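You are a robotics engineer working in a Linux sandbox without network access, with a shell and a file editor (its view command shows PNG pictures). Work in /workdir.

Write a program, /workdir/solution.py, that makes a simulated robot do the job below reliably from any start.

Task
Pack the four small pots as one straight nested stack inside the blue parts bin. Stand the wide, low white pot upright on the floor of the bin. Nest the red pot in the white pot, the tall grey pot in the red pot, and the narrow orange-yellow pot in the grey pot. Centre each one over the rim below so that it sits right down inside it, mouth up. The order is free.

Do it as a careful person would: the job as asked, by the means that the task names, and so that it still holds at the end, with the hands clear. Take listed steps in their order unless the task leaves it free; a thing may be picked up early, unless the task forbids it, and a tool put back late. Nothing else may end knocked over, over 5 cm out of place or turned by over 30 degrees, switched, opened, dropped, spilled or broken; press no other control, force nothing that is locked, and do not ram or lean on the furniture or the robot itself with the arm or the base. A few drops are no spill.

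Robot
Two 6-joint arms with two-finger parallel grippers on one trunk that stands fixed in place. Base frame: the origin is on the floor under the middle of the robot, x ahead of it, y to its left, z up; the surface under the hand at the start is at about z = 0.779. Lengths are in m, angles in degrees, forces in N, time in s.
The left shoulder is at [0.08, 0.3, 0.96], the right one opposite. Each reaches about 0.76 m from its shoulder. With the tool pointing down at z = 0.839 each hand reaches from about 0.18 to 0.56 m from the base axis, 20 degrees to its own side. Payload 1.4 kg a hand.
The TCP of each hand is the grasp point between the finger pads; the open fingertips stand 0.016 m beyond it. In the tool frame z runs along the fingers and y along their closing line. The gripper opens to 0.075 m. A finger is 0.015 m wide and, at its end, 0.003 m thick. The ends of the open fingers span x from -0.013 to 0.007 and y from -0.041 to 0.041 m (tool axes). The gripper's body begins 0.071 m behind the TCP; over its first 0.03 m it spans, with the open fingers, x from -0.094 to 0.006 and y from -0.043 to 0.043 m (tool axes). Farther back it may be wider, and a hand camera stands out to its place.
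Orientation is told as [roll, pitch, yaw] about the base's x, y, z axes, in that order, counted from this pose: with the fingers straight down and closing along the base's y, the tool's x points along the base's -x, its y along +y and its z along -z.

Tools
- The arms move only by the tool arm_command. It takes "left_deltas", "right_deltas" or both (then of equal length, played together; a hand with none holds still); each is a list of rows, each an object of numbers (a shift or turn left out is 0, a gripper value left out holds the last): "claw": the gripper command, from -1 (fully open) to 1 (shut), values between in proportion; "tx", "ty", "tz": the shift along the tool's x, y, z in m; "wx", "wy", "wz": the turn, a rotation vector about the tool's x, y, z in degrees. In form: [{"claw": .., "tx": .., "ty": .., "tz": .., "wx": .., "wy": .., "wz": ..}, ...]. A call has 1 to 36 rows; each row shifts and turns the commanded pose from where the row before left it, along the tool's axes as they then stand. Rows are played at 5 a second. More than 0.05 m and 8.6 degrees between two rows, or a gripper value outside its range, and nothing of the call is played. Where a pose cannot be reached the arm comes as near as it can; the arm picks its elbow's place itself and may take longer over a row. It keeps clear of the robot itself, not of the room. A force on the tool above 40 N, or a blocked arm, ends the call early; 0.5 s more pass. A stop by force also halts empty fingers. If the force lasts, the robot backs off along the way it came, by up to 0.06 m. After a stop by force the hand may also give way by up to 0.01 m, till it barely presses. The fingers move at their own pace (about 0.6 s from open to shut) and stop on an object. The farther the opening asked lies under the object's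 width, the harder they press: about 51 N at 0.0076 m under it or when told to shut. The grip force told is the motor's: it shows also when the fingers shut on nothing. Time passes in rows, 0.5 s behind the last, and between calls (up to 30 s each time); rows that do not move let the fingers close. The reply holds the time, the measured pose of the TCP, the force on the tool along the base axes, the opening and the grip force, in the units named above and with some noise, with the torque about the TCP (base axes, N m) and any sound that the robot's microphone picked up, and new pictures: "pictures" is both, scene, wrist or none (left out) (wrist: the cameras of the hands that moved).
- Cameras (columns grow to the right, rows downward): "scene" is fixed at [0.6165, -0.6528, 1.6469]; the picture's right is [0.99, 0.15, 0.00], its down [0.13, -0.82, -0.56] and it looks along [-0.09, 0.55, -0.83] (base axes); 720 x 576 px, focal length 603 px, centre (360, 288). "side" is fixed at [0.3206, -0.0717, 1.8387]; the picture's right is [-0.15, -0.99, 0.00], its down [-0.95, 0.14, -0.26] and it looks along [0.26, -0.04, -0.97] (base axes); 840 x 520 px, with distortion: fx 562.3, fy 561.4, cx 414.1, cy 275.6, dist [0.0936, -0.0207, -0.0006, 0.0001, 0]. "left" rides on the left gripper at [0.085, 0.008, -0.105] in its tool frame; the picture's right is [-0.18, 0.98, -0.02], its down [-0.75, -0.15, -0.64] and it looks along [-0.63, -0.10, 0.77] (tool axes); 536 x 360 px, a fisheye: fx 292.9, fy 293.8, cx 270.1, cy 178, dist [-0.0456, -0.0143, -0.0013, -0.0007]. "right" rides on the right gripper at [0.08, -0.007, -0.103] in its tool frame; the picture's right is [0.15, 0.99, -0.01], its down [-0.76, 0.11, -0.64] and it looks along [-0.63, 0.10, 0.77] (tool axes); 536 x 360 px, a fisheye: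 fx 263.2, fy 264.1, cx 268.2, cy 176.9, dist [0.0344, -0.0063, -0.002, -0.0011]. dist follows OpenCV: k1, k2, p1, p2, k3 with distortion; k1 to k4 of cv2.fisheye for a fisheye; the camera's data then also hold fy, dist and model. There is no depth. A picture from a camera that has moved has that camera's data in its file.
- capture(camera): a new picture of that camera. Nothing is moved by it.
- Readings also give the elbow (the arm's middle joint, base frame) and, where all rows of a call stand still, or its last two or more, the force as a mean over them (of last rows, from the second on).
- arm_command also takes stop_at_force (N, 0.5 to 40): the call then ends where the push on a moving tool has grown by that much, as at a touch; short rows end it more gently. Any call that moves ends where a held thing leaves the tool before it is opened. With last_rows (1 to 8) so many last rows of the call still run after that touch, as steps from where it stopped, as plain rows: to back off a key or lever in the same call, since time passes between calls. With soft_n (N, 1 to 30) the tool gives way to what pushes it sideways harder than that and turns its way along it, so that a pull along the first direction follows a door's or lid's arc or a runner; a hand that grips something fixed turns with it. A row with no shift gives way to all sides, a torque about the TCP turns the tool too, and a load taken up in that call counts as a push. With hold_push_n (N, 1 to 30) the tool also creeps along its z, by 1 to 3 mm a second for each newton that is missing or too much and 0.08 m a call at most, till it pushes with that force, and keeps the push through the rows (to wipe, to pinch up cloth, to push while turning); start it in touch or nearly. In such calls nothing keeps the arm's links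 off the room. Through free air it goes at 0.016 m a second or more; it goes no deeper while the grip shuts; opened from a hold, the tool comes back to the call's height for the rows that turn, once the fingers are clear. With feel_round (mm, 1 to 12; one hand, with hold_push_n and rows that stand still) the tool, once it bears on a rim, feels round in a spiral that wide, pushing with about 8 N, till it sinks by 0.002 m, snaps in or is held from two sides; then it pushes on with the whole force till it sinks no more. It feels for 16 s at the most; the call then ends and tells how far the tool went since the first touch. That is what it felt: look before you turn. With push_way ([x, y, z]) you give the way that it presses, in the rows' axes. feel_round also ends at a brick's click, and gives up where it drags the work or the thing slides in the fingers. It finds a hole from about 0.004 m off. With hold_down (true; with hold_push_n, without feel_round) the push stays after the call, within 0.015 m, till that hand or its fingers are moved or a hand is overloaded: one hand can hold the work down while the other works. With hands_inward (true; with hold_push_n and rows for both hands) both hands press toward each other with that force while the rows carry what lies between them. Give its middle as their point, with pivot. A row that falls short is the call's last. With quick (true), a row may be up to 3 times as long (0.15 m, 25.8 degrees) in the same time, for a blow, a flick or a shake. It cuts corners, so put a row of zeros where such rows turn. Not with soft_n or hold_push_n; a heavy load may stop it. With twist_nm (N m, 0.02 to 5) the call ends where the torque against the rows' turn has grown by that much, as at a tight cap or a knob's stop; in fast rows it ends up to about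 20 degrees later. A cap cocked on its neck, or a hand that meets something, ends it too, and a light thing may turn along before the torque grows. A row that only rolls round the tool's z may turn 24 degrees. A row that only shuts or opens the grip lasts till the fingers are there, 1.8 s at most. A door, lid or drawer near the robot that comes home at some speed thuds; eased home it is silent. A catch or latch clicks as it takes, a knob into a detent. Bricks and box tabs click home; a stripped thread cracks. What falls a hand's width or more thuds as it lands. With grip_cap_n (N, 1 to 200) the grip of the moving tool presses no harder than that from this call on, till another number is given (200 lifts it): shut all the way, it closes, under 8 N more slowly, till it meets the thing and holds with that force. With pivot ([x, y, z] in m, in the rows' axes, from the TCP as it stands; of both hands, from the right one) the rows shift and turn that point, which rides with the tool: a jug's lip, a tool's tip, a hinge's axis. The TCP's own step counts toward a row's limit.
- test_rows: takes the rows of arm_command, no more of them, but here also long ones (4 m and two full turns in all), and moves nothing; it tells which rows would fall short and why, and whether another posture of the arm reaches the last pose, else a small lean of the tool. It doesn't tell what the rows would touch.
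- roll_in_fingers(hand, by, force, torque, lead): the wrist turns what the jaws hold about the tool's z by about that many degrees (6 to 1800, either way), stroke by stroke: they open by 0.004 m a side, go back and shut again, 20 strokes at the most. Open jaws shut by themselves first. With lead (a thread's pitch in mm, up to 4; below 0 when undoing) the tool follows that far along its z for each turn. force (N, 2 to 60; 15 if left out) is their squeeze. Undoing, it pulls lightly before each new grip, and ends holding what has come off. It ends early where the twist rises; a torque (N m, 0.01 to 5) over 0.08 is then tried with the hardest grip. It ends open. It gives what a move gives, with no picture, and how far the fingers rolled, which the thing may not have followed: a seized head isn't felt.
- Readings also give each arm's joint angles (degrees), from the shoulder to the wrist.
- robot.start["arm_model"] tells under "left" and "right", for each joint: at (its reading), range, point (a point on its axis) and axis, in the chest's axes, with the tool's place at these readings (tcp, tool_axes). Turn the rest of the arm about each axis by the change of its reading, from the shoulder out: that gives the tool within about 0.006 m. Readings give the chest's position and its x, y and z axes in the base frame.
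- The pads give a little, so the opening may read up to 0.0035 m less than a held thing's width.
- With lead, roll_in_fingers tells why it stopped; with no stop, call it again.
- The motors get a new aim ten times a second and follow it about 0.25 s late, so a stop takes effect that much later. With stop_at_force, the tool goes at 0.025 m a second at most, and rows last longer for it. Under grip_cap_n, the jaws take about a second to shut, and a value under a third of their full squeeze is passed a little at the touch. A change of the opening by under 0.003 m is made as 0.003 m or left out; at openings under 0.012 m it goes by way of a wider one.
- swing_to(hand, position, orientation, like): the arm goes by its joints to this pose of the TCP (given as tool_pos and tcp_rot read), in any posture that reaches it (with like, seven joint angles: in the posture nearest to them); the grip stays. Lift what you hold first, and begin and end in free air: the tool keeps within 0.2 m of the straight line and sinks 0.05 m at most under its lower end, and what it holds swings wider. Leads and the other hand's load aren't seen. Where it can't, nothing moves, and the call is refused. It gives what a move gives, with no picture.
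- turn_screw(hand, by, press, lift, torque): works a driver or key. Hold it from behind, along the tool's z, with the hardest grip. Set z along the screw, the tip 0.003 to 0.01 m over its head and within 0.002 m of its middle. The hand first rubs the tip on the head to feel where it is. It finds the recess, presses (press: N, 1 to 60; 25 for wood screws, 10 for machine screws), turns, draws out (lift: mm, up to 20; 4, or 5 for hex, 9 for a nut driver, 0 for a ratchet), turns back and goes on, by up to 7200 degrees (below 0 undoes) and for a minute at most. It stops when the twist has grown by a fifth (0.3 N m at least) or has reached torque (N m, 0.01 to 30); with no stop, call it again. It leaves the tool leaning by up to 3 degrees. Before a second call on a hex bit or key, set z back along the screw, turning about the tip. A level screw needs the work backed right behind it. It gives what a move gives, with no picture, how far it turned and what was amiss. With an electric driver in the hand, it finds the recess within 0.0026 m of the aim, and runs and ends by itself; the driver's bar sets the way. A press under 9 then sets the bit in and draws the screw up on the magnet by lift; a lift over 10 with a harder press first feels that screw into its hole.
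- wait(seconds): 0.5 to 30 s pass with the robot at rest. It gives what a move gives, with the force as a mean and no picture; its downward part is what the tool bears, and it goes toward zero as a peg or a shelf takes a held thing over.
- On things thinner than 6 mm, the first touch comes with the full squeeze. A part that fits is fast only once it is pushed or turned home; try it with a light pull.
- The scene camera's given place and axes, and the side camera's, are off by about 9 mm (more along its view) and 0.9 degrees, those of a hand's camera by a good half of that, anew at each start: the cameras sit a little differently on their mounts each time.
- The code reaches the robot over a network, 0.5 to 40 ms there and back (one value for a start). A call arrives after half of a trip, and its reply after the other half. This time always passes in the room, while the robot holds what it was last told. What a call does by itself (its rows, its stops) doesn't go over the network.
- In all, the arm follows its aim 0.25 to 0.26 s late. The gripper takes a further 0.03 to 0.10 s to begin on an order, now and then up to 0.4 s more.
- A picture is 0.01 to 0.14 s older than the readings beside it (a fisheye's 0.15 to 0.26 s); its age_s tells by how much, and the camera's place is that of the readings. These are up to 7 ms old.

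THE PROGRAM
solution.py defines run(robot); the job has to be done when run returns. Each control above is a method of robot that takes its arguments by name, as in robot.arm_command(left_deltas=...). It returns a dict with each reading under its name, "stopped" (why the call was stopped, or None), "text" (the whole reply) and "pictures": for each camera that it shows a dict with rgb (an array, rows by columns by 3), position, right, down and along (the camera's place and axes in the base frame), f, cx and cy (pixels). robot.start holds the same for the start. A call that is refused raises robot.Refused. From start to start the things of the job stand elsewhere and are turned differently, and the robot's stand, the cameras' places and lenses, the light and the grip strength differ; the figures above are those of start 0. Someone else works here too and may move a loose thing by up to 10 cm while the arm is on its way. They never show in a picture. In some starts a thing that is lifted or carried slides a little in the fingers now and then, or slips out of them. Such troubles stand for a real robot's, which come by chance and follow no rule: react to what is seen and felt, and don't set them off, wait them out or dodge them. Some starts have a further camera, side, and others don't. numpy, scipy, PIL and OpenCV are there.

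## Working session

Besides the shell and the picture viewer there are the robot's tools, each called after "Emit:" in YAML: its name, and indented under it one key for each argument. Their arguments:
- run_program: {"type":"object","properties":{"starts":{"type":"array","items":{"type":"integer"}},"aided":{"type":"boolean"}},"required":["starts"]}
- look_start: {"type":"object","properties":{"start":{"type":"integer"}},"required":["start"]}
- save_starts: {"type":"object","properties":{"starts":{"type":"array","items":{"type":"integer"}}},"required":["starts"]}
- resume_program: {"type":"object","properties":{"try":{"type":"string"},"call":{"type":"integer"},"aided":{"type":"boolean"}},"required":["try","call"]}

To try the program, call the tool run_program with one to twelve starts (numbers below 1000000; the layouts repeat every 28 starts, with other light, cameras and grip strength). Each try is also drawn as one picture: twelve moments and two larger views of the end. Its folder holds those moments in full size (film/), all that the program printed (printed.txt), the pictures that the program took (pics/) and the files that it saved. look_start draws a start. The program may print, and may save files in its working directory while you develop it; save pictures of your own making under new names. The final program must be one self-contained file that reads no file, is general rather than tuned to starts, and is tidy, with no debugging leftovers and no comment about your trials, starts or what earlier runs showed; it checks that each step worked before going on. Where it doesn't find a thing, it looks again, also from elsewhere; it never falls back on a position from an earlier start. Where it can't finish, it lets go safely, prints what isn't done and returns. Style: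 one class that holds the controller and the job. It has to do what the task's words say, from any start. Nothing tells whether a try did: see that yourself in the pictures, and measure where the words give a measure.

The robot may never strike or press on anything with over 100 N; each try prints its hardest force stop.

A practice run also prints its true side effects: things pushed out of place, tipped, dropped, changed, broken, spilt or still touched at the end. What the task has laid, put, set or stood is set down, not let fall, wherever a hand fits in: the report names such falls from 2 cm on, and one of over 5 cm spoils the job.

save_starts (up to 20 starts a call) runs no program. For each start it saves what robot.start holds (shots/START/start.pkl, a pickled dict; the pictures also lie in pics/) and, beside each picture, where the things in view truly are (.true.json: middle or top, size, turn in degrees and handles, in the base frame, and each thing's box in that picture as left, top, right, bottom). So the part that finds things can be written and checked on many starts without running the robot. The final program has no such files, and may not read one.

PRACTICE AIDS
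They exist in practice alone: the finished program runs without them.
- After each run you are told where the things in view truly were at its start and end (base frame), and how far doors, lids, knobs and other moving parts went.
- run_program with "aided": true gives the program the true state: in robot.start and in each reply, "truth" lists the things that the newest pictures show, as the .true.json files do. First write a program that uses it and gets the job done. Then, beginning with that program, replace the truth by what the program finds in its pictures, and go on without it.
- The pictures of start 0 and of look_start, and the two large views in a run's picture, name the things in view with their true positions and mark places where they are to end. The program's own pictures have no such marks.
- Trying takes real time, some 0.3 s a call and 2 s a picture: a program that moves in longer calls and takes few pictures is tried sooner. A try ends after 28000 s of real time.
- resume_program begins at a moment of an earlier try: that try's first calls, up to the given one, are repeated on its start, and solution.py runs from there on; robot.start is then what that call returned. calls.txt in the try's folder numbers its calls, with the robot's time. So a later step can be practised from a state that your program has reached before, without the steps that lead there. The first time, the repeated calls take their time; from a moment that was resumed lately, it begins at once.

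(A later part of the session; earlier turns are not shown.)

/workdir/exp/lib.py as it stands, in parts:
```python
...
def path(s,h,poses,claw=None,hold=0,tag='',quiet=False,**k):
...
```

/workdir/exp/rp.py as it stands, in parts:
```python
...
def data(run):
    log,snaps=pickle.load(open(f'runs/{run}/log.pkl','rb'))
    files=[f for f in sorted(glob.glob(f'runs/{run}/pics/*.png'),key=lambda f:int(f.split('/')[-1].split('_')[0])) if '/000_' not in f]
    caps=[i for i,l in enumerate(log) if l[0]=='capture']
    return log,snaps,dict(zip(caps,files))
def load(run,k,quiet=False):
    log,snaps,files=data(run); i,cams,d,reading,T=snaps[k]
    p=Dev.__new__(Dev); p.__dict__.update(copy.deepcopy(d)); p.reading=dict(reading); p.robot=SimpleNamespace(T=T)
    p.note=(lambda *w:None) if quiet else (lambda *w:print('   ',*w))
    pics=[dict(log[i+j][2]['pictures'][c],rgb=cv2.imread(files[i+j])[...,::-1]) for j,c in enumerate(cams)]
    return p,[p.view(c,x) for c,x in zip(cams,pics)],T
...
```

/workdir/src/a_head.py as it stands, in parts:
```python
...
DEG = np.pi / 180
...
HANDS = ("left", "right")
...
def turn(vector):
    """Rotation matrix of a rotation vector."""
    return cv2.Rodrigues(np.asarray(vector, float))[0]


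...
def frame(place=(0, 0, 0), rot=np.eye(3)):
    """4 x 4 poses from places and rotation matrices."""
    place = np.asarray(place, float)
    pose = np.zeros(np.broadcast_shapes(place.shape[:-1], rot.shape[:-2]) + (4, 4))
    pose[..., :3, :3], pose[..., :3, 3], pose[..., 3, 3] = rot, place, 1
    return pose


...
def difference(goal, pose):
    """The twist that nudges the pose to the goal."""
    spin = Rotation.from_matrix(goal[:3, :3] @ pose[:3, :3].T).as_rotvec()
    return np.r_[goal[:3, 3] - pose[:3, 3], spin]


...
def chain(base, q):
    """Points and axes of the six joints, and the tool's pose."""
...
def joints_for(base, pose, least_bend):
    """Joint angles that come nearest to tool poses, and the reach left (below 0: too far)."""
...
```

```bash
cd /workdir && export OMP_NUM_THREADS=1 && cat > exp/l4.py <<'E'
import sys; sys.path[:0]=['exp']
from rp import *
def trace(run):
    log,snaps,_=data(run); arms=snaps[0][2]['arms']; mv={m[0]:m for m in pickle.load(open(f'runs/{run}/moves.pkl','rb'))}
    P=lambda r,h: frame(r[h+'_tool_pos'],Rotation.from_euler('xyz',r[h+'_tcp_rot'],degrees=True).as_matrix()*[-1,1,-1])
    cmd={h:P(log[0][2],h) for h in HANDS}; out=[]
    for i,(n,k,r) in enumerate(log):
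        if n!='arm_command': continue
        h='left' if 'left_deltas' in k else 'right'; seq=[cmd[h]]
        for row in k[h+'_deltas']:
            cmd[h]=cmd[h]@frame([row.get(a,0) for a in('tx','ty','tz')],turn(np.array([row.get(a,0) for a in('wx','wy','wz')])*DEG)); seq.append(cmd[h])
        if r['stopped']: cmd[h]=P(r,h)
        if i in mv:
            qs=joints_for(arms[h].base,np.array(seq),0.)[0]
            out.append((i,h,difference(cmd[h],P(r,h)),qs,mv[i],r))
    return out
if __name__=='__main__':
  for i,h,d,qs,m,r in trace(sys.argv[1]):
    print(i,h[0],'/'.join(m[5][-3:]).ljust(22),(d[:3]*1e3).round(),(d[3:]/DEG).round(1),'true lead',((qs[-1]-m[4])/DEG).round(1),'believed',((m[3][-1]-m[4])/DEG).round(1),'dq',((m[4]-m[2][0])/DEG).round(1), 'short' if 'short' in r['text'] else '')
E
python3 exp/l4.py 011_start1 | cut -c1-220 | head -90
```

```text
1 l run/run/glide          [ 2. -0.  5.] [-0.1 -0.6  0.1] true lead [ 0.  -0.  -1.2  0.6  0.1 -0.1] believed [ 0.   0.  -1.2  0.6  0.1 -0.1] dq [ -0.   -2.6 -16.8  19.5  -0.1   0.1] 
2 l <module>/run/run       [ 0. -0. -2.] [-0.1 -0.1 -0.3] true lead [ 0.1 -0.1  0.5 -0.4  0.3  0.2] believed [ 0.1 -0.2  0.5 -0.3  0.3  0.2] dq [  0.4 -64.5  53.8 -30.   -0.5  -0.9] 
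3 r run/run/glide          [1. 1. 7.] [-0.  -0.9  0. ] true lead [ 0.1 -0.6 -0.9  0.6  0.   0.1] believed [ 0.1 -0.6 -0.9  0.6 -0.   0.1] dq [ -0.1  -2.4 -16.9  19.5   0.   -0.1] 
4 r <module>/run/run       [ 0.  1. -0.] [ 0.2 -0.2  0.1] true lead [ 0.1 -0.2  0.2 -0.2 -0.1  0.2] believed [ 0.  -0.2  0.2 -0.1 -0.2  0.1] dq [  0.5 -64.8  54.  -30.4  -0.5   0.6] 
5 l run/survey/fold        [-1. -1.  1.] [ 0.2  0.1 -0.4] true lead [-0.5  0.2 -0.3  0.3 -0.1  0. ] believed [-0.6 -0.  -0.2  0.4 -0.5 -0.2] dq [-28.7   1.2   0.2   0.3   1.2   1. ] 
6 r run/survey/fold        [ 1. -1.  2.] [-0.1 -0.4 -0.2] true lead [-0.1 -0.1 -0.2  0.1  0.3 -0. ] believed [ 0.1 -0.3 -0.1  0.   0.4  0.1] dq [29.   1.5 -0.7  0.7 -0.2 -0.5] 
11 r run/pick/travel        [ 2. -4. -2.] [ 0.1  0.1 -0.8] true lead [-0.4  0.   0.4 -0.3  0.   0.4] believed [-0.2  0.1  0.7 -0.4 -0.   0.4] dq [  6.5 102.4 -95.4  -0.6  10.9  24.7] 
15 r pick/settle/glide      [1. 2. 8.] [ 0.6 -0.8 -0.5] true lead [ 0.1 -0.8  0.1 -0.2  0.3  0.5] believed [ 0.5 -0.6  0.   0.   0.4  0.5] dq [-0.  -3.6 12.3 -8.5 -0.1  0.6] 
16 r pick/settle/glide      [1. 1. 8.] [ 0.5 -0.8 -0.2] true lead [ 0.1 -0.8  0.  -0.1  0.2  0.3] believed [ 0.3 -0.5  0.1 -0.1  0.2  0.1] dq [ 0.3 -0.  -0.9  0.7  0.4  0.4] 
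18 r pick/settle/glide      [-0. -3. -6.] [-0.3  0.8  0.4] true lead [-0.3  0.7 -0.3  0.3 -0.5 -0.5] believed [-0.1  1.  -0.4  0.5 -0.5 -0.6] dq [-0.6  4.4 -8.3  3.8 -0.5 -0.1] 
19 r pick/settle/glide      [-2. -1. -5.] [-0.2  0.8  0.2] true lead [-0.   0.4 -0.   0.4 -0.4 -0.1] believed [ 0.1  0.5 -0.1  0.4 -0.2 -0. ] dq [ 0.1  0.4  0.4 -0.  -0.2 -0.7] 
20 r pick/settle/glide      [-0.  2. -0.] [ 0.  -0.2 -0.1] true lead [ 0.2  0.3 -0.4  0.   0.2  0.2] believed [ 0.3  0.4 -0.4  0.1  0.3  0.2] dq [-0.1  0.   6.1 -6.1 -0.2  0.3] 
21 r pick/settle/glide      [1. 2. 3.] [ 0.1 -0.6 -0.1] true lead [ 0.2 -0.1 -0.3 -0.1  0.3  0.1] believed [ 0.2 -0.   0.  -0.2  0.3  0. ] dq [ 0.2 -0.  -0.8  0.7  0.4 -0. ] 
23 r pick/settle/glide      [ 7.  5. 20.] [ 1.2 -2.2 -0.1] true lead [ 0.1 -0.6 -2.5  0.6  0.3  0. ] believed [ 0.1 -0.5 -2.4  0.7  0.3  0. ] dq [ 0.1 -0.2 -1.6  3.4  0.1  0. ] 
24 r pick/settle/glide      [4. 1. 5.] [ 0.7 -0.9 -0.1] true lead [-0.2 -0.4  0.  -0.8 -0.1 -0. ] believed [-0.1 -0.3  1.4 -0.9 -0.1 -0.1] dq [-0.  -0.2 -3.8  1.6  0.2 -0. ] 
25 r pick/settle/glide      [5. 3. 5.] [ 0.9 -0.8  0.1] true lead [-0.2  0.3 -1.3 -0.2 -0.4 -0. ] believed [-0.   0.3 -0.6  0.1 -0.3 -0.1] dq [-0.2  0.   2.6 -1.4 -0.2 -0. ] 
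29 r run/stand/travel       [3. 0. 9.] [-0.  -2.1 -0.5] true lead [ 0.2 -0.9  0.1 -0.7  0.8  0.6] believed [ 0.4 -0.3 -0.6  0.3  1.3  0.6] dq [-17.6 -22.9  12.8  30.4  23.2  51.6] 
33 r bring/settle/glide     [ 3. -0. 10.] [ 0.4 -1.5 -0.3] true lead [-0.1 -0.6 -1.1  0.2  0.1  0.2] believed [-0.1 -0.  -1.4  1.1  0.2  0.1] dq [-1.  -0.7  2.1 -2.7 -0.9 -1.2] 
34 r bring/settle/glide     [ 4. -0.  7.] [-0.  -1.8 -0.6] true lead [ 0.1 -0.6 -0.1 -0.6  0.7  0.7] believed [ 0.  -0.3  0.3 -0.3  0.6  0.4] dq [ 0.1 -0.8  7.1 -6.4  0.1  0.2] 
35 r bring/settle/glide     [ 3. -0. -1.] [-0.2 -0.8 -0.4] true lead [ 0.1  0.2  0.1 -0.7  0.5  0.5] believed [-0.   0.3  0.6 -0.4  0.2  0.1] dq [ 0.2 -0.1  5.6 -5.7  0.4  0.4] 
36 r bring/settle/glide     [ 2.  1. -2.] [-0.2 -0.3 -0.2] true lead [ 0.1  0.5 -0.2 -0.3  0.4  0.3] believed [0.1 0.5 0.3 0.  0.1 0. ] dq [-0.1  0.7  4.8 -5.3  0.  -0.1] 
37 r bring/settle/glide     [ 3.  0. -2.] [-0.  -0.5 -0.2] true lead [-0.   0.5 -0.2 -0.6  0.2  0.2] believed [-0.1  0.4  0.3 -0.3 -0.  -0. ] dq [ 0.4  0.9  3.4 -4.   0.1  0.2] 
41 r bring/settle/glide     [ 2.  1. -2.] [-0.7 -0.8 -0.3] true lead [ 0.3  0.5 -0.2 -0.6  1.   0.5] believed [ 0.3  0.4  0.5 -0.3  0.8  0.3] dq [ 0.5  2.1  3.4 -6.2  1.6  0.7] 
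43 r release/settle/glide   [ 3.  2. 11.] [-0.1 -1.2 -0.2] true lead [ 0.2 -0.6 -1.3  1.   0.6  0.4] believed [ 0.2 -0.6 -0.9  1.4  0.2  0.1] dq [ 0.  -1.9 -3.   4.5 -0.1 -0.1] 
44 r run/inspect/travel     [-1.  0. -1.] [0.3 0.4 0.2] true lead [-0.1  0.3 -0.2  0.3 -0.4 -0.3] believed [-0.2  0.6  0.   0.5 -0.7 -0.6] dq [ -5.6  -1.  -23.2  32.1 -35.  -75.2] 
49 l run/survey/fold        [ 3. -1.  3.] [-0.4 -0.6 -0.1] true lead [ 0.4  0.1 -0.4 -0.3  0.2  0.4] believed [ 0.4  0.2 -0.3 -0.3  0.2  0.4] dq [-16.1  -1.5  -0.6   0.2  -1.1  -1. ] 
50 r survey/fold/travel     [-3.  0. -2.] [-0.3  0.4  0.2] true lead [ 0.4 -0.2  0.3  0.4  0.3  0.1] believed [-0.3  0.1  0.1  0.8 -0.4 -0.5] dq [  0.2 -81.1  77.2 -30.4  -0.1  -1.3] 
55 r run/pick/travel        [-1. -2. -4.] [ 0.   0.4 -0.8] true lead [-0.1  0.5 -0.2  0.2  0.4  0.6] believed [-0.2  0.8 -0.5  0.4  0.2  0.5] dq [-23.   95.1 -83.7  -3.2   8.3  18.7] 
59 r pick/settle/glide      [2. 0. 2.] [-0.1 -0.6 -0.2] true lead [ 0.1 -0.1 -0.1 -0.3  0.2  0.2] believed [ 0.  -0.1 -0.2 -0.2  0.   0.1] dq [-0.  -0.1  6.2 -5.3 -0.1  0.6] 
60 r pick/settle/glide      [-1.  1. -0.] [-0.2  0.   0. ] true lead [ 0.2 -0.4  0.8 -0.4  0.3 -0. ] believed [ 0.1 -0.3  0.9 -0.3  0.1 -0.1] dq [ 0.2 -0.  -1.4  0.2  0.1 -0.5] 
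62 r pick/settle/glide      [-3.  2. -9.] [ 0.   1.  -0.2] true lead [ 0.2  0.5  0.8 -0.2  0.4  0.3] believed [ 0.2  0.6  0.4 -0.   0.3  0.2] dq [ 0.1  0.3  0.2 -0.2  0.1  0.5] 
63 r pick/settle/glide      [-2.  1. -3.] [-0.2  0.6  0. ] true lead [ 0.2  0.1  0.3  0.2  0.3 -0. ] believed [ 0.1  0.2 -0.2  0.3  0.2 -0.1] dq [ 0.1  0.5  0.7  0.1  0.1 -0. ] 
64 r pick/settle/glide      [-1.  1. -7.] [-0.1  0.2  0.2] true lead [ 0.1  0.3  1.  -1.   0.1 -0.1] believed [ 0.1  0.5  0.6 -1.  -0.1 -0.2] dq [-0.1  0.4  3.6 -4.6 -0.  -0. ] 
66 r pick/settle/glide      [ 3.  0. 13.] [-0.4 -1.4  0.1] true lead [ 0.1 -1.2 -0.1 -0.1  0.1 -0. ] believed [ 0.1 -1.  -0.7  0.2  0.  -0.1] dq [ 0.1 -0.1 -2.4  3.7 -0.   0. ] 
67 r pick/settle/glide      [ 4. -1. 15.] [-0.5 -2.   0. ] true lead [-0.  -1.4  0.  -0.6  0.2 -0.1] believed [-0.  -0.9 -0.4 -0.2  0.1 -0.1] dq [-0.  -0.2 -0.3 -0.4  0.  -0. ] 
71 r run/nest/travel        [ 0.  1. -2.] [-0.6  0.2 -0.5] true lead [ 0.3  1.1 -1.6  1.2  0.7  0.6] believed [ 0.1  1.9 -2.5  1.7  0.3  0.5] dq [ 26.4  -9.  -18.3  42.5  21.9  37.6] 
76 r bring/settle/glide     [1. 2. 6.] [ 0.5 -1.   0.1] true lead [ 0.1 -0.8  0.3 -0.6 -0.2  0.1] believed [ 0.  -0.5  0.6 -0.5 -0.6 -0.1] dq [ 0.4 -4.8 14.  -9.4 -0.3  0.4] 
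77 r bring/settle/glide     [0. 0. 3.] [ 0.5 -0.5  0.1] true lead [-0.1 -0.5  0.4 -0.4 -0.4 -0.1] believed [-0.1 -0.3  0.6 -0.3 -0.6 -0.1] dq [-0.2 -1.2  7.1 -6.2  0.  -0.5] 
78 r bring/settle/glide     [ 0.  0. -3.] [ 0.2  0.2 -0.4] true lead [-0.   0.4 -0.1  0.1 -0.1  0.5] believed [-0.   0.5 -0.   0.2 -0.3  0.4] dq [-0.2 -0.2  6.1 -5.7 -0.4 -0.1] 
79 r bring/settle/glide     [ 1. -0. -3.] [-0.2  0.2 -0.4] true lead [ 0.   0.8 -0.6  0.3  0.3  0.4] believed [-0.1  0.7 -0.4  0.1  0.   0.2] dq [ 0.2  0.3  3.  -2.7  0.1  0.3] 
84 r bring/settle/glide     [ 3. -1. -1.] [ 0.1  0.1 -0.2] true lead [-0.3  0.8 -1.1  0.3 -0.1 -0.1] believed [-0.3  0.7 -0.5 -0.1 -0.4 -0.2] dq [-0.7  2.6 -3.3  1.8 -0.2 -0.5] 
85 r bring/settle/glide     [4. 0. 5.] [ 0.3 -1.2 -0.3] true lead [-0.1 -0.3 -0.4 -0.4  0.1  0.3] believed [-0.1 -0.4  0.2 -0.6 -0.2  0.1] dq [-0.2  0.  -0.7 -0.2 -0.1  0.2] 
86 r bring/settle/glide     [1. 1. 7.] [-0.1 -1.  -0.2] true lead [ 0.2 -0.7 -0.3  0.2  0.4  0.3] believed [ 0.1 -0.7  0.1  0.   0.1  0.2] dq [ 0.2 -0.2  0.9 -0.8  0.1 -0.1] 
87 r bring/settle/glide     [2. 1. 9.] [-0.  -1.1 -0.4] true lead [ 0.1 -0.6 -0.8  0.5  0.4  0.5] believed [ 0.1 -0.6 -0.4  0.3  0.2  0.3] dq [ 0.  -0.3  0.6  0.3  0.   0. ] 
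88 r bring/settle/glide     [2. 1. 7.] [-0.1 -1.1 -0.3] true lead [ 0.2 -0.5 -0.4  0.1  0.4  0.3] believed [ 0.1 -0.6  0.3 -0.2  0.1  0.1] dq [-0.1  0.1 -0.9  0.   0.   0.3] 
93 r bring/settle/glide     [ 2.  1. -2.] [ 0.2  0.2 -0.2] true lead [-0.   0.7 -0.8  0.3 -0.2  0.3] believed [-0.1  0.7 -0.3  0.1 -0.4  0.1] dq [-0.3  0.2 -0.1  0.6 -0.5 -0.3] 
94 r bring/settle/glide     [2. 2. 2.] [ 0.1 -0.6 -0.2] true lead [ 0.2  0.2 -0.8  0.3  0.1  0.4] believed [ 0.1  0.2 -0.3  0.2 -0.1  0.2] dq [ 0.1 -0.1  0.3 -0.8 -0.3  0.2] 
95 r bring/settle/glide     [2. 0. 8.] [-0.5 -1.  -0.3] true lead [ 0.2 -0.4 -0.8  0.6  0.8  0.3] believed [ 0.1 -0.4 -0.2  0.3  0.4  0.1] dq [-0.  -0.1  0.   0.3  0.3 -0. ] 
96 r run/nest/glide         [ 1. -0. -5.] [-0.8  0.1 -0.1] true lead [ 0.2  0.8 -0.3 -0.2  0.8  0.1] believed [ 0.1  0.9  0.3 -0.5  0.4 -0.1] dq [ 0.1  0.1  4.6 -4.9  0.1  0.2] 
101 r bring/settle/glide     [ 1.  1. -5.] [-1.   0.   0.1] true lead [ 0.4  0.8 -0.1 -0.4  0.9  0. ] believed [ 0.3  0.8  0.5 -0.7  0.6 -0.1] dq [ 0.4  1.9  2.4 -4.2  0.9 -0.3] 
102 r bring/settle/glide     [ 1.  1. -6.] [-0.9 -0.1 -0.2] true lead [ 0.4  0.9 -0.1 -0.4  1.   0.5] believed [ 0.3  0.8  0.3 -0.5  0.5  0.3] dq [ 0.   0.2  1.4 -1.7  0.  -0. ] 
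104 r release/settle/glide   [ 2.  1. 11.] [-0.1 -1.3 -0.4] true lead [ 0.2 -0.8 -0.7  0.6  0.6  0.5] believed [ 0.  -0.9 -0.4  0.6  0.1  0.2] dq [ 0.1 -1.2 -4.3  5.5 -0.1 -0. ] 
105 r run/inspect/travel     [ 1.  0. -1.] [0.2 0.5 0.1] true lead [-0.1  0.9 -1.2  0.7 -0.3 -0.2] believed [-0.4  1.1 -1.1  0.9 -0.8 -0.6] dq [ -3.8  -3.  -14.   28.2 -30.2 -55.6] 
110 r survey/fold/travel     [-2. -1. -2.] [-0.4  0.5  0.1] true lead [ 0.1 -0.   0.2  0.3  0.2 -0.2] believed [-0.9  0.1  0.1  0.7 -0.8 -0.9] dq [  0.8 -81.7  76.6 -30.5  -0.   -0.6] 
115 r run/pick/travel        [ 1. -2. -8.] [0.2 0.5 0.2] true lead [-0.2  1.3 -1.1  0.3 -0.5 -0. ] believed [-0.2  0.8 -0.1 -0.2 -0.8  0.2] dq [-12.9 107.2 -97.4 -29.4 -12.6  -8.4] 
119 r pick/settle/glide      [ 2.  2. 11.] [-0.1 -1.  -0.1] true lead [ 0.2 -0.5 -0.9  0.4  0.3  0.1] believed [ 0.2 -0.8 -0.4  0.3  0.2  0.1] dq [ 0.8 -4.3 13.3 -8.4  1.1  0.5] 
120 r pick/settle/glide      [ 1.  0. -7.] [-0.   0.6  0.3] true lead [-0.1  1.2 -1.3  0.7 -0.4 -0.2] believed [-0.   0.9 -0.4  0.3 -0.4 -0.1] dq [-0.2  0.3 -1.5  0.9 -0.6 -0.2] 
122 r pick/settle/glide      [ 1. -3. -8.] [-0.3  0.6  0.2] true lead [-0.3  1.3 -1.3  0.7 -0.3 -0.5] believed [-0.3  0.9 -0.3  0.3 -0.3 -0.4] dq [-0.1  1.6 -2.4  0.6 -0.2  0. ] 
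123 r pick/settle/glide      [ 1. -3. -7.] [-0.4  0.5  0.1] true lead [-0.2  1.1 -1.   0.5 -0.  -0.5] believed [-0.2  0.6  0.1  0.1 -0.1 -0.4] dq [-0.2  0.5 -0.7  0.3 -0.1 -0.1] 
124 r pick/settle/glide      [  0.  -1. -11.] [-0.3  0.4 -0.1] true lead [-0.1  1.   0.3 -0.8  0.2 -0.3] believed [-0.   0.6  1.1 -1.2  0.  -0.1] dq [-0.   1.1  3.1 -4.2  0.  -0.3] 
126 r pick/settle/glide      [ 3. -2. 13.] [-0.2 -2.  -0.1] true lead [-0.1 -1.   0.4 -1.3  0.2 -0.2] believed [-0.1 -1.3  0.8 -1.2 -0.  -0.1] dq [ 0.1 -0.1 -3.8  5.   0.1 -0.1] 
130 r run/nest/travel        [-1.  0. 11.] [ 0.3 -1.3 -0.5] true lead [ 0.2 -0.8 -0.6  0.3  0.7  0.4] believed [ 0.2 -0.4 -1.7  1.8  0.4  0.6] dq [ 25.  -32.9  27.   16.5  57.1  34.3] 
135 r bring/settle/glide     [ 4. -0. -3.] [ 0.3 -0.6 -0.3] true lead [-0.2  0.7 -0.2 -1.   0.1  0.1] believed [-0.2  0.7 -0.1 -0.2 -0.2  0.3] dq [-0.6  1.   4.6 -5.7 -1.1  0.5] 
136 r bring/settle/glide     [ 3. -2. -1.] [-0.6 -0.2 -0.5] true lead [-0.1  0.8 -0.7 -0.3  0.7 -0.3] believed [-0.2  0.8 -0.4  0.4  0.3 -0.1] dq [ 0.   0.6  5.7 -6.6  0.1  0.1] 
141 r bring/settle/glide     [ 5. -2. -1.] [-0.1 -0.4 -0.1] true lead [-0.4  0.7 -0.6 -0.7 -0.  -0.5] believed [-0.4  0.7 -0.1 -0.4 -0.4 -0.3] dq [-0.3  0.7 -0.1  0.1 -0.  -0.5] 
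146 r run/nest/glide         [ 4. -1. -4.] [ 0.1 -0.2 -0.1] true lead [-0.3  0.7 -0.1 -1.1 -0.2 -0.2] believed [-0.3  0.7  0.5 -0.6 -0.5  0. ] dq [-0.1  1.1  3.4 -4.5 -0.   0.5] 
151 r bring/settle/glide     [ 3. -3. -3.] [-0.4  0.1 -0.2] true lead [-0.4  0.9 -0.7 -0.2  0.  -0.5] believed [-0.3  0.8 -0.1  0.3 -0.3 -0.2] dq [-0.2  1.4  4.3 -6.5 -0.4 -0.8] 
152 r bring/settle/glide     [ 2. -5. -1.] [-0.5 -0.2 -1.2] true lead [-0.3  0.6 -0.4 -0.1  1.   0.1] believed [-0.2  0.5  0.3  0.1  0.6  0.3] dq [-0.1  0.4  0.   0.   0.   0.2] 
154 r release/settle/glide   [ 2. -3. 11.] [ 0.1 -1.1 -0.4] true lead [-0.3 -0.9 -0.4  0.1  0.4 -0.2] believed [-0.2 -0.9  0.2  0.3 -0.1  0. ] dq [-0.1 -1.9 -4.1  5.7  0.4  0.3] 
155 r run/inspect/travel     [ 2. -1. -1.] [0.3 0.3 0.2] true lead [-0.3  1.  -1.4  0.7 -0.4 -0.5] believed [-0.3  1.1 -0.7  0.5 -0.6 -0.6] dq [-12.6   4.8 -28.3  67.1 -44.3 -25.7] 
160 r survey/fold/travel     [-2. -1. -1.] [-0.3  0.5 -0. ] true lead [ 0.4 -0.1  0.   0.6  0.5  0.2] believed [ 0.2  0.  -0.   1.1  0.2  0.1] dq [ -0.4 -81.4  76.8 -31.2  -0.4  -1.5] 
165 l run/pick/travel        [ 1.  2. -7.] [-0.1  0.7  0.7] true lead [ 0.1  0.9 -0.7  0.4 -0.5 -0.4] believed [ 0.2  0.3  0.4 -0.1 -0.5 -0.6] dq [ 31.3 107.1 -85.4 -53.2   2.4   0.1] 
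169 l pick/settle/glide      [ 0. -1.  1.] [ 0.1  0.1 -0.1] true lead [-0.1  0.2 -0.6  0.6 -0.   0.1] believed [-0.  -0.2 -0.   0.3  0.1  0.1] dq [-0.3  0.   7.5 -8.1 -0.7 -0.7] 
171 l pick/settle/glide      [-0. -3.  7.] [-0.1 -0.6 -0.1] true lead [-0.3 -0.6  0.2 -0.2 -0.2 -0. ] believed [-0.2 -0.9  1.  -0.7 -0.2 -0.1] dq [-0.2 -0.1  0.3  0.   0.1  0.6] 
172 l pick/settle/glide      [ 0. -2. -8.] [-0.1  0.5  0. ] true lead [-0.2  1.2 -0.9  0.2 -0.2 -0.3] believed [-0.2  1.1 -0.5 -0.1 -0.2 -0.2] dq [-0.1  1.7  2.2 -4.  -0.1 -0.2] 
174 l pick/settle/glide      [ 4. -3. 21.] [-0.4 -1.6  0. ] true lead [-0.2 -0.9 -1.6  0.8 -0.2 -0.1] believed [-0.2 -1.3 -0.7  0.4 -0.2 -0. ] dq [-0.  -1.1 -0.2  2.4  0.  -0.1] 
175 l pick/settle/glide      [ 4. -2. 22.] [-0.4 -1.9  0. ] true lead [-0.1 -1.  -1.4  0.3 -0.2 -0. ] believed [-0.1 -1.  -0.4 -0.1 -0.1  0. ] dq [-0.  -0.2 -0.6  0.7 -0.   0.1] 
179 l run/nest/travel        [ 2. -3. -5.] [-0.  -0.1 -0.2] true lead [-0.1  1.1 -0.8 -0.5  0.1  0.1] believed [-0.   1.   0.3 -0.8  0.3 -0.2] dq [-29.4  -9.1 -15.5  25.3   0.5   1.1] 
188 l bring/settle/glide     [ 1.  2. 21.] [-2.  -1.7 -0.1] true lead [ 0.3 -1.9  1.1 -1.7  0.5 -0.1] believed [ 0.3 -2.   1.9 -1.7  0.6 -0.3] dq [ 0.2 -1.2  4.5 -3.4  0.1 -0.3] 
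189 l bring/settle/glide     [ 1.  1. 17.] [-1.7 -1.3 -0.3] true lead [ 0.3 -1.2  0.1 -1.1  0.7 -0.2] believed [ 0.2 -0.8  0.4 -0.5  0.7 -0.3] dq [ 0.1 -0.8  0.7 -0.6  0.  -0. ] 
190 l bring/settle/glide     [ 2. -2. -1.] [-0.4 -0.2 -0. ] true lead [ 0.   0.6 -0.5 -0.4  0.1 -0.1] believed [-0.   0.9 -0.1  0.1 -0.1 -0.2] dq [ 0.3  0.2 -1.   0.7  0.8 -0.2] 
191 l bring/settle/glide     [ 1. -2. -2.] [-0.1 -0.1  0.3] true lead [-0.1  0.4 -0.1 -0.5 -0.4 -0.1] believed [-0.1  0.7  0.1  0.2 -0.4 -0.2] dq [-0.3  0.5 -0.7  0.  -0.1  0.3] 
192 l bring/settle/glide     [ 1. -1. -0.] [-0.1 -0.   0.2] true lead [-0.1  0.5 -0.7  0.2 -0.2 -0.1] believed [-0.1  0.8 -0.7  0.8 -0.2 -0.1] dq [ 0.1  0.1  1.  -0.1 -0.2 -0.2] 
193 l run/nest/glide         [-0. -0.  9.] [-0.8 -1.   0.2] true lead [-0.1 -1.   0.9 -1.3 -0.2  0. ] believed [-0.1 -0.7  1.4 -0.8 -0.2 -0. ] dq [-0.  -0.1  4.1 -4.8  0.1 -0.1] 
198 l bring/settle/glide     [-0. -1.  7.] [-0.7 -0.3  0.1] true lead [-0.1 -0.4 -0.  -0.3 -0.  -0.4] believed [-0.1 -0.2  0.5  0.1 -0.  -0.4] dq [-0.1 -0.   5.5 -5.6 -0.2 -0.1] 
199 l bring/settle/glide     [ 0. -0. -9.] [ 0.   0.5 -0.1] true lead [ 0.1  0.7  0.3 -0.6  0.3 -0.2] believed [ 0.1  0.9  0.9 -0.5  0.2 -0.2] dq [ 0.   1.1  2.5 -3.3  0.1 -0.2] 
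200 l bring/settle/glide     [ 0. -0. -7.] [ 0.4  0.5 -0.3] true lead [ 0.1  0.7 -0.3  0.2  0.4  0.1] believed [0.  0.9 0.1 0.3 0.2 0.1] dq [ 0.1  0.2  0.5 -0.2  0.   0. ] 
202 l release/settle/glide   [-0.  1. 13.] [-0.9 -0.8 -0.3] true lead [ 0.1 -1.1  0.1 -0.2  0.4  0. ] believed [ 0.1 -0.9  0.6 -0.1  0.2  0. ] dq [ 0.  -1.  -5.7  6.4 -0.1  0. ] 
203 l run/inspect/travel     [-1.  0. -3.] [0.4 0.2 0.1] true lead [-0.1  0.2  0.3 -0.  -0.2 -0.2] believed [-0.2  0.5  0.2  0.4 -0.3 -0.3] dq [-0.5 -9.4  4.7 67.2 -2.3 -1.2] 
208 l survey/fold/travel     [-3.  2. -2.] [ 0.4  0.5 -0.1] true lead [-0.3 -0.3  0.1  0.9 -0.  -0.1] believed [-0.6  0.4 -0.5  1.6 -0.3 -0.4] dq [  0.5 -88.2  77.1 -20.8   0.3   2.2] 
```

```bash
cd /workdir && export OMP_NUM_THREADS=1 && cat > exp/l5.py <<'E'
import sys,os; sys.path[:0]=['exp']
from l4 import *
if not os.path.exists('v/lag.pkl'):
    D=[]
    for d in sorted(glob.glob('runs/011_start*')):
        if d.endswith(('start9','start10')): continue
        tr=trace(d[5:])
        for h in HANDS:
            D.append([dict(i=i,aims=qs,path=m[2],q=m[4],who=m[5],w=r[h+'_width'],gf=r[h+'_gripper_force']) for i,hh,_,qs,m,r in tr if hh==h])
    pickle.dump(D,open('v/lag.pkl','wb'))
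D=pickle.load(open('v/lag.pkl','rb'))
def J(q):
    pts,ax,pose=chain(np.zeros(3),q); tip=pose[:3,3]-[0,0,.05]; return np.cross(ax,tip-pts).T
def ev(g,f,ga,clip=1.0,show=False):
    E=[];O=[];EJ=[]
    for arm in D:
        b=np.zeros(6); lag=np.array(f)*DEG
        for m in arm:
            dq=m['q']-m['path'][0]; da=m['path'][-1]-m['path'][-2]
            small='glide' in m['who'][-1]
            s=np.clip((dq if small else da)/(0.2*DEG),-1,1); lead=m['aims'][-1]-m['q']
            e=(lead-b-s*lag)*(np.abs(s)>.99)
            if small: E.append(J(m['q'])@e); O.append(J(m['q'])@((m['path'][-1]-m['q'])*(np.abs(s)>.99))); EJ.append(np.where(np.abs(s)>.99,e*s,np.nan))
            e=np.clip(e,-clip*DEG,clip*DEG); b=b+g*e; lag=lag+ga*e*s
    r=lambda x:np.sqrt((np.array(x)**2).mean(0))*1e3
    if show: print('mean',np.nanmean(EJ,0)/DEG,'sd',np.nanstd(EJ,0)/DEG,'old',r(O))
    return r(E)
f=[.15,.75,.3,.35,.3,.25]
print(ev(.3,f,.1,show=True))
for g in (0,.1,.2,.3,.5):
    print(g,[ev(g,f,ga).round(1) for ga in (0,.05,.1,.2)])
E
python3 exp/l5.py
```

```text
mean [-2.198  0.926  0.502 -0.429  0.096 -0.623] sd [56.796 13.54  13.259  6.408  7.054 17.452] old [ 8.4   17.444  5.077]
[177.832 153.152  34.702]
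0 [array([178.1, 154.3,  36.7]), array([178.1, 154.4,  36.6]), array([178.1, 154.4,  36.5]), array([178.1, 154.6,  36.4])]
0.1 [array([178. , 153.9,  35.9]), array([177.9, 154. ,  35.8]), array([177.9, 154. ,  35.7]), array([178. , 154.1,  35.6])]
0.2 [array([177.9, 153.5,  35.3]), array([177.9, 153.5,  35.2]), array([177.9, 153.6,  35.1]), array([177.9, 153.7,  35.1])]
0.3 [array([177.8, 153. ,  34.9]), array([177.8, 153.1,  34.8]), array([177.8, 153.2,  34.7]), array([177.8, 153.3,  34.6])]
0.5 [array([177.7, 152.3,  34. ]), array([177.7, 152.3,  33.9]), array([177.7, 152.4,  33.9]), array([177.7, 152.5,  33.8])]
```

```bash
cd /workdir && export OMP_NUM_THREADS=1 && cat > exp/l6.py <<'E'
import sys,os; sys.path[:0]=['exp']
from l4 import *
D=pickle.load(open('v/lag.pkl','rb'))
runs=[d for d in sorted(glob.glob('runs/011_start*')) if not d.endswith(('start9','start10'))]
for k,arm in enumerate(D):
    n=0
    for m in arm:
        lead=(m['aims'][-1]-m['q'])/DEG
        if np.abs(lead).max()>3.5 and n<6: n+=1; print(runs[k//2],HANDS[k%2],m['i'],m['who'][-3:],'q',(m['q']/DEG).round(),'lead',lead.round(1),'miss',((m['path'][-1]-m['q'])/DEG).round(1))
E
python3 exp/l6.py
```

```text
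runs/011_start35 left 11 ['run', 'pick', 'travel'] q [ -8. -50. 136.  55.   6.   4.] lead [ 94.1  90.7 -59.1 -20.4  -8.5 -17.5] miss [ 93.9  90.1 -58.6 -20.8  -8.4 -17.2]
runs/011_start35 left 16 ['pick', 'settle', 'glide'] q [  0. -18. 120.  42.  -5. -12.] lead [149.9  58.9 -44.7  11.9 -25.  -43.1] miss [ 85.5  56.7 -62.9  13.6   2.3  -1. ]
runs/011_start35 left 18 ['pick', 'settle', 'glide'] q [ 85.  40.  54.  57.  -1. -14.] lead [-198.7  -69.    80.    -9.3  -28.4  -26.9] miss [ 0.7 -0.3  1.3  0.2 -1.7  0.5]
runs/011_start35 left 19 ['pick', 'settle', 'glide'] q [ 86.  39.  61.  52.  -1. -13.] lead [-197.8  -69.6   77.7   -8.   -28.3  -25.6] miss [ 0.4 -0.2  0.4  0.1 -0.9 -0.3]
runs/011_start35 left 20 ['pick', 'settle', 'glide'] q [ 86.  38.  69.  45.  -2. -13.] lead [-195.8  -68.2   75.7   -8.   -27.2  -24.2] miss [ 0.2  0.3 -1.   1.1 -0.5  0.1]
runs/011_start35 left 21 ['pick', 'settle', 'glide'] q [ 86.  39.  73.  39.  -2. -13.] lead [-192.4  -64.5   77.8  -13.8  -24.5  -21.1] miss [ 0.1  0.1 -0.1  0.1  0.2  0.1]
runs/011_start5 right 167 ['bring', 'settle', 'glide'] q [35. 62. 24. 35. 12.  6.] lead [ 0.   1.2 -4.2  1.8 -0.4  0.3] miss [-0.   0.6 -1.1  0.8 -0.4  0.2]
runs/011_start5 right 180 ['bring', 'settle', 'glide'] q [34. 68. 16. 37. 12.  6.] lead [-0.1 -3.6  6.  -4.1  0.1 -0. ] miss [ 0.  -2.2  7.  -3.7 -0.   0.2]
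runs/011_start5 right 189 ['run', 'nest', 'glide'] q [35. 69. 21. 32. 13.  5.] lead [ 0.  -2.3  4.2 -3.3 -0.3 -0.2] miss [-0.  -2.   3.6 -2.8  0.1 -0. ]
```

```bash
cd /workdir && export OMP_NUM_THREADS=1 && python3 - <<'E'
import sys; sys.path[:0]=['exp']
from l4 import *
log,_,_=data('011_start35')
for k in (11,16): print(log[k][2]['text'][-700:]); print(log[k][2].keys())
for m in pickle.load(open('runs/011_start35/moves.pkl','rb')):
    if m[0]==11: print((m[2]/DEG).round())
import collections,re
c=collections.Counter()
for d in glob.glob('runs/011_start*'):
    for n,k,r in data(d[5:])[0]:
        for l in r.get('text','').split('\n'):
            if not re.match(r'(left|right)_|clock|chest',l): c[re.sub(r'[-\d.]+','#',l)[:150]]+=1
for a,b in c.most_common(): print(b,a)
E
sed -n 1,60p runs/011_start35/log.txt | grep -v fit
```

```text
eft_joint angles: [8.1, -50.0, 0.0, 135.8, 55.1, 84.2, -3.9]
left_elbow: [-0.1199, 0.3262, 1.13]
left hand out of reach, approached as far as the arm can: row 4 (row 4: the arm would meet the robot's body; short by 0.021 m and 5.0 degrees)
right_tool_pos: [0.2494, -0.1933, 1.0089]
right_tcp_rot: [0.3, -39.5, 29.2]
right_wrist_force: [0.4, -0.7, -2.0]
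right_torque: [0.02, -0.03, -0.02]
right_width: 0.075
right_gripper_force: 0.0
right_joint angles: [29.2, -39.2, 0.0, 129.7, 50.0, 89.7, 0.0]
right_elbow: [-0.0683, -0.3722, 1.1651]
left joints allow a turn about the tool's z of: [130.0, -140.0]
chest position: [0.0, 0.0001, 0.9599]
chest axes: [[1.0, 0.0, 0.0], [0.0, 1.0, 0.0], [0.0, 0.0, 1.0]]
dict_keys(['stopped', 'text', 'clock', 'left_tool_pos', 'left_tcp_rot', 'left_wrist_force', 'left_torque', 'left_width', 'left_gripper_force', 'left_joint angles', 'left_elbow', 'left hand out of reach, approached as far as the arm can', 'right_tool_pos', 'right_tcp_rot', 'right_wrist_force', 'right_torque', 'right_width', 'right_gripper_force', 'right_joint angles', 'right_elbow', "left joints allow a turn about the tool's z of", 'chest position', 'chest axes', 'truth', 'pictures'])
tcp_rot: [-4.1, -35.8, 15.4]
left_wrist_force: [-2.1, 0.2, -2.3]
left_torque: [-0.03, 0.04, 0.01]
left_width: 0.0255
left_gripper_force: 0.0
left_joint angles: [-0.3, -17.7, 0.0, 120.0, 42.0, 94.7, 12.2]
left_elbow: [0.0002, 0.2999, 1.2109]
right_tool_pos: [0.2494, -0.1933, 1.0089]
right_tcp_rot: [0.3, -39.5, 29.2]
right_wrist_force: [0.2, -0.4, -0.2]
right_torque: [0.01, -0.06, 0.03]
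right_width: 0.075
right_gripper_force: 0.1
right_joint angles: [29.2, -39.2, 0.0, 129.7, 50.0, 89.7, 0.0]
right_elbow: [-0.0683, -0.3722, 1.1651]
left joints allow a turn about the tool's z of: [140.0, -110.0]
chest position: [0.0, 0.0001, 0.9599]
chest axes: [[1.0, 0.0, 0.0], [0.0, 1.0, 0.0], [0.0, 0.0, 1.0]]
dict_keys(['stopped', 'text', 'clock', 'left_tool_pos', 'left_tcp_rot', 'left_wrist_force', 'left_torque', 'left_width', 'left_gripper_force', 'left_joint angles', 'left_elbow', 'right_tool_pos', 'right_tcp_rot', 'right_wrist_force', 'right_torque', 'right_width', 'right_gripper_force', 'right_joint angles', 'right_elbow', "left joints allow a turn about the tool's z of", 'chest position', 'chest axes', 'truth', 'pictures'])
[[-30. -39. 130.  50.  -0.  -0.]
 [-24. -43. 132.  52.   1.  -0.]
 [-17. -47. 134.  54.   3.   1.]
 [ -8. -50. 136.  55.   6.   4.]
 [  3. -51. 137.  57.  10.   8.]
 [ 15. -52. 138.  58.  15.  14.]
 [ 27. -52. 138.  60.  20.  20.]
 [ 38. -50. 139.  60.  24.  25.]
 [ 47. -47. 139.  59.  27.  30.]
 [ 55. -44. 139.  58.  28.  33.]
 [ 61. -40. 139.  56.  29.  34.]
 [ 66. -36. 139.  53.  29.  34.]
 [ 70. -32. 138.  49.  29.  33.]
 [ 73. -27. 137.  45.  28.  32.]
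 [ 75. -23. 136.  42.  26.  30.]
 [ 77. -18. 134.  38.  25.  27.]
 [ 79. -14. 132.  35.  23.  24.]
 [ 80.  -9. 129.  32.  21.  21.]
 [ 81.  -4. 126.  30.  19.  18.]
 [ 82.   0. 123.  28.  17.  15.]
 [ 83.   5. 119.  27.  15.  11.]
 [ 83.  10. 115.  26.  12.   8.]
 [ 84.  14. 111.  25.  10.   4.]
 [ 84.  19. 105.  26.   7.   1.]
 [ 85.  24. 100.  27.   5.  -3.]
 [ 85.  29.  93.  28.   2.  -6.]
 [ 85.  34.  86.  31.  -0. -10.]
 [ 86.  40.  77.  34.  -3. -13.]]
1477 taken
672 left joints allow a turn about the tool's z of: [#, #]
522 right joints allow a turn about the tool's z of: [#, #]
41 stops so far: #, the hardest at # N
3 stopped in row # (right hand): the force on the tool passed its limit at # N (the readings are from after the stop); the commanded pose is now the mea
2 stopped in row # (left hand): the held thing left the tool; the commanded pose is now the measured one
2 left hand out of reach, approached as far as the arm can: row # (row #: the arm would meet the robot's body; short by # m and # degrees)
#6 LOOK 0 ('scene', 'side', 'left', 'right') survey run
#10   chk bin sc+ si+ le. ri+ err [-2.4 -2.2  2.6] tilt 0.0/0
#10 find red [0.592 0.336 0.779] 1.5463479229105537 0.09642746056352383
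#10   chk red sc+ si+ le+ ri+ err [2.8 0.1 1.7] tilt 0.0/0
#10 find orange [0.23  0.766 0.778] 0.6831272250806085 0.10182141746408202
#10   chk orange sc+ siX le. ri+ err [4.1 2.2 0.2] tilt 0.0/0
#10 find grey [0.557 0.56  0.776] 1.4712212738717327 0.5119606860764565
#10   chk grey sc+ si+ le. ri+ err [2.6 0.2 0.4] tilt 0.0/0
#10 find white [0.14  0.832 0.776] 1.028420415113073 0.5596878242971777
#10   chk white sc+ si+ le. ri. err [4.7 3.2 0.6] tilt 0.0/0
#10 edge 3.9942373982149255 44.0 0.45354059955568543
#10 spot [ 0.    -0.333  0.   ] 3.0420056269156848
#10 plan white left final tilt 30 side 1 gcost 0.1 pick 0.3 total 1.0 direct 1.0
#11 LOOK 1 ('left', 'scene', 'side') pick run
#14   chk white le. sc+ si+ err [5.  2.8 0.7] tilt 0.0/0
#14 settle [-132.4  558.1 -147.5]
#16 settle [-260.4  512.9 -153. ]
#18 settle [ -13.    -4.3 -131.5]
#19 settle [  -6.2   -1.6 -105.2]
#20 settle [ -3.   -0.  -76.8]
#21 settle [ -0.3  -0.1 -50.5]
#22 settle [ -1.3  -0.  -24.6]
#23 settle [-0.4  0.4 -0.8]
#23 LOOK 2 ('left',) pick run
#24   chk white le+ err [10.  -3.1  4.2] tilt 0.0/0
#24 settle [ 7.4 -9.7  6.8]
#25 settle [-4.5  1.   2.9]
#26 settle [-0.2  0.5  1.9]
#26 settle [ -0.2   0.5 -24.1]
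#27 settle [ 0.2 -0.3 -0.4]
#28 settle [ 0.  0. 18.]
#29 settle [ 0.3 -0.2  0.1]
#29 LOOK 3 ('left', 'scene', 'side') watch pick
#32   chk bin le. sc+ si+ err [ 3.9 -0.8  3.5] tilt 0.0/0
#32   chk white le+ sc+ si+ err [ 8.2 -1.9  5.7] tilt 1.2/1
#32 TELL lifted white est [-174.3  331.1   21.7] true [-178.  332.   19.] tilt 1 0 rel -11.0 bin [0.316, 0.492, 0.831] F [0.2, 0.7, -3.2] w 0.0047 q [ 85.  40.  82.  30.  -3. -13.]
#33 settle [-0.6  2.2  0.8]
```

```bash
cd /workdir && export OMP_NUM_THREADS=1 && sed -i "s|^def J(q):|D=[a for a in D if max(np.abs(m['aims'][-1]-m['q']).max() for m in a)<.3]\ndef J(q):|" exp/l5.py && python3 exp/l5.py
```

```text
mean [-0.009  0.033 -0.031 -0.02  -0.022 -0.052] sd [0.138 0.433 0.64  0.542 0.22  0.186] old [1.773 0.979 3.559]
[1.807 1.099 3.926]
0 [array([2.7, 1.3, 5.1]), array([2.6, 1.3, 5.2]), array([2.6, 1.3, 5.2]), array([2.6, 1.4, 5.3])]
0.1 [array([2. , 1.1, 4. ]), array([1.9, 1.1, 4. ]), array([1.9, 1.1, 4.1]), array([1.9, 1.2, 4.2])]
0.2 [array([1.8, 1.1, 3.8]), array([1.8, 1.1, 3.9]), array([1.8, 1.1, 3.9]), array([1.9, 1.1, 4. ])]
0.3 [array([1.8, 1.1, 3.8]), array([1.8, 1.1, 3.9]), array([1.8, 1.1, 3.9]), array([1.8, 1.1, 4. ])]
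0.5 [array([1.8, 1.1, 3.9]), array([1.8, 1.1, 4. ]), array([1.8, 1.1, 4.1]), array([1.9, 1.2, 4.2])]
```

```bash
cd /workdir && export OMP_NUM_THREADS=1 && awk '/plan grey/,/plan orange/' runs/011_start11/log.txt | grep -v "settle\|fit .* bin" | cut -c1-200 | sed -n 1,90p
```

```text
#102 plan grey right final tilt 57 side 1 gcost 1.2 pick 1.7 total 1.9 direct 1.9
#103 LOOK 16 ('right', 'scene', 'side') pick run
#106 fit right grey 0.83 109 0.72
#106 fit scene grey 0.92 111 1.0
#106 fit side grey 0.81 22 0.4
#106   chk grey ri+ sc+ si+ err [-5.2  3.7  0.3] tilt 0.0/0
#107 LOOK 17 ('right',) pick run
#108 fit right grey 0.65 118 0.77
#108   chk grey ri+ err [-5.7  4.5  0.4] tilt 0.0/0
#112 LOOK 18 ('right', 'scene', 'side') watch pick
#115   chk bin ri+ sc+ si+ err [-6.8  2.7 -0.1] tilt 0.0/0
#115 fit scene red 0.33 19 0.22
#115 fit side red 0.69 45 0.89
#115   chk red ri. sc. si+ err [-7.4  3.   1.4] tilt 1.3/0
#115 fit right grey 0.77 64 0.59
#115 fit scene grey 0.92 99 0.89
#115 fit side grey 0.96 13 0.23
#115   chk grey ri+ sc+ si+ err [-5.7  3.6  0.3] tilt 1.6/1
#115 TELL lifted grey est [ 172.7 -300.4    3.7] true [ 171. -301.    5.] tilt 1 0 rel 12.0 red [0.562, -0.024, 0.816] F [0.1, 0.7, -4.0] w 0.0075 q [-1. 57. 56. 10. -8. -3.]
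#116 LOOK 19 ('right', 'scene', 'side', 'left') watch nest
#120   chk bin ri. sc+ si+ le+ err [-7.   3.   0.1] tilt 0.0/0
#120 fit scene red 0.73 41 0.46
#120 fit side red 0.68 32 0.64
#120 fit left red 0.48 25 0.37
#120   chk red ri. sc+ si+ le+ err [-6.1  2.9  1.5] tilt 1.2/0
#120 fit right grey 0.91 64 0.59
#120 fit scene grey 0.87 88 0.91
#120 fit side grey 0.88 55 0.84
#120 fit left grey 0.36 44 0.63
#120   chk grey ri+ sc+ si+ le+ err [-6.9  1.5 -0.9] tilt 0.8/1
#122 LOOK 20 ('right', 'scene', 'side', 'left') watch nest
#126   chk bin ri+ sc+ si+ le+ err [-6.8  2.  -0.7] tilt 0.0/0
#126 fit scene red 0.47 27 0.3
#126 fit side red 0.6 33 0.65
#126 fit left red 0.48 17 0.26
#126   chk red ri. sc+ si+ le+ err [-5.6  1.9  0.6] tilt 1.2/0
#126 fit right grey 0.92 64 0.58
#126 fit scene grey 0.87 85 0.91
#126 fit side grey 0.89 52 0.85
#126 fit left grey 0.49 39 0.56
#126   chk grey ri+ sc+ si+ le+ err [-8.5  2.2 -0.6] tilt 0.9/0
#130 LOOK 21 ('right', 'scene', 'side', 'left') watch nest
#134   chk bin ri+ sc+ si+ le+ err [-6.9  1.9 -0.4] tilt 0.0/0
#134 fit scene red 0.44 27 0.3
#134 fit side red 0.31 31 0.61
#134 fit left red 0.48 18 0.27
#134   chk red ri. sc+ siX le+ err [-6.   1.9  0.8] tilt 1.2/0
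#134 fit right grey 0.9 65 0.59
#134 fit scene grey 0.88 84 0.9
#134 fit side grey 0.87 52 0.84
#134 fit left grey 0.51 38 0.56
#134   chk grey ri+ sc+ si+ le+ err [-8.4  1.6 -0.7] tilt 0.3/0
#135 TELL hover grey est [ 1.2 -0.5 75.1] true [ 4. -1. 76.] tilt 0 0 rel 6.0 red [0.562, -0.024, 0.816] F [4.5, 3.1, -0.4] w 0.0075 q [30. 29. 87.  8. -7. -3.]
#136 TELL enter grey est [ 8.2  4.4 67.7] true [11.  4. 69.] tilt 3 0 rel 7.0 red [0.563, -0.024, 0.817] F [1.5, -0.3, 2.7] w 0.0075 q [30. 30. 90.  2. -7. -3.]
#136 LOOK 22 ('right', 'scene', 'side', 'left') watch nest
#140   chk bin ri+ sc+ si+ le+ err [-7.1  2.  -0.4] tilt 0.0/0
#140 fit side red 0.69 17 0.32
#140 fit left red 0.54 19 0.28
#140   chk red ri. sc. si+ le+ err [-8.7  3.7 -0.1] tilt 1.2/0
#140 fit right grey 0.88 65 0.59
#140 fit scene grey 0.9 80 0.86
#140 fit side grey 0.88 52 0.85
#140 fit left grey 0.61 29 0.43
#140   chk grey ri+ sc+ si+ le+ err [-8.4  1.9 -0.4] tilt 2.8/3
#140 TELL entered grey est [11.3  2.2 68.6] true [11.  4. 69.] tilt 3 0 rel 7.0 red [0.563, -0.024, 0.817] F [1.5, -0.3, 2.7] w 0.0075 q [30. 30. 90.  2. -7. -3.]
#141 LOOK 23 ('right', 'scene', 'side', 'left') watch nest
#145   chk bin ri+ sc+ si+ le+ err [-7.   1.8 -0.3] tilt 0.0/0
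#145 fit scene red 0.56 28 0.31
#145 fit side red 0.43 32 0.63
#145 fit left red 0.47 17 0.26
#145   chk red ri. sc+ si+ le+ err [-7.9  3.6  0.9] tilt 1.2/0
#145 fit right grey 0.92 64 0.59
#145 fit scene grey 0.88 84 0.9
#145 fit side grey 0.89 51 0.84
#145 fit left grey 0.53 39 0.56
#145   chk grey ri+ sc+ si+ le+ err [-9.   1.5 -0.7] tilt 0.5/0
#147 TELL hover grey est [ 0.8  0.1 76.3] true [ 1.  4. 79.] tilt 1 0 rel 7.0 red [0.563, -0.024, 0.816] F [-5.2, -2.4, -2.2] w 0.0075 q [31. 29. 86.  9. -7. -3.]
#148 TELL enter grey est [ 6.9  5.1 66.5] true [ 5.  8. 68.] tilt 3 3 rel 7.0 red [0.565, -0.022, 0.818] F [-1.1, 0.6, 3.6] w 0.0075 q [31. 30. 89.  3. -7. -2.]
#148 LOOK 24 ('right', 'scene', 'side', 'left') watch nest
#152   chk bin ri+ sc+ si+ le+ err [-7.   1.7 -0.4] tilt 0.0/0
#152 fit scene red 0.45 27 0.31
#152 fit side red 0.48 30 0.58
#152 fit left red 0.53 17 0.26
#152   chk red ri. sc+ si+ le+ err [-7.6  4.5 -0.9] tilt 1.3/3
#152 fit right grey 0.89 65 0.59
#152 fit scene grey 0.9 82 0.89
#152 fit side grey 0.92 51 0.84
#152 fit left grey 0.54 31 0.46
#152   chk grey ri+ sc+ si+ le+ err [-8.   1.8 -0.8] tilt 2.8/3
#152 TELL entered grey est [ 4.5  5.2 68. ] true [ 5.  8. 68.] tilt 3 3 rel 7.0 red [0.565, -0.022, 0.818] F [-1.1, 0.6, 3.6] w 0.0075 q [31. 30. 89.  3. -7. -2.]
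```

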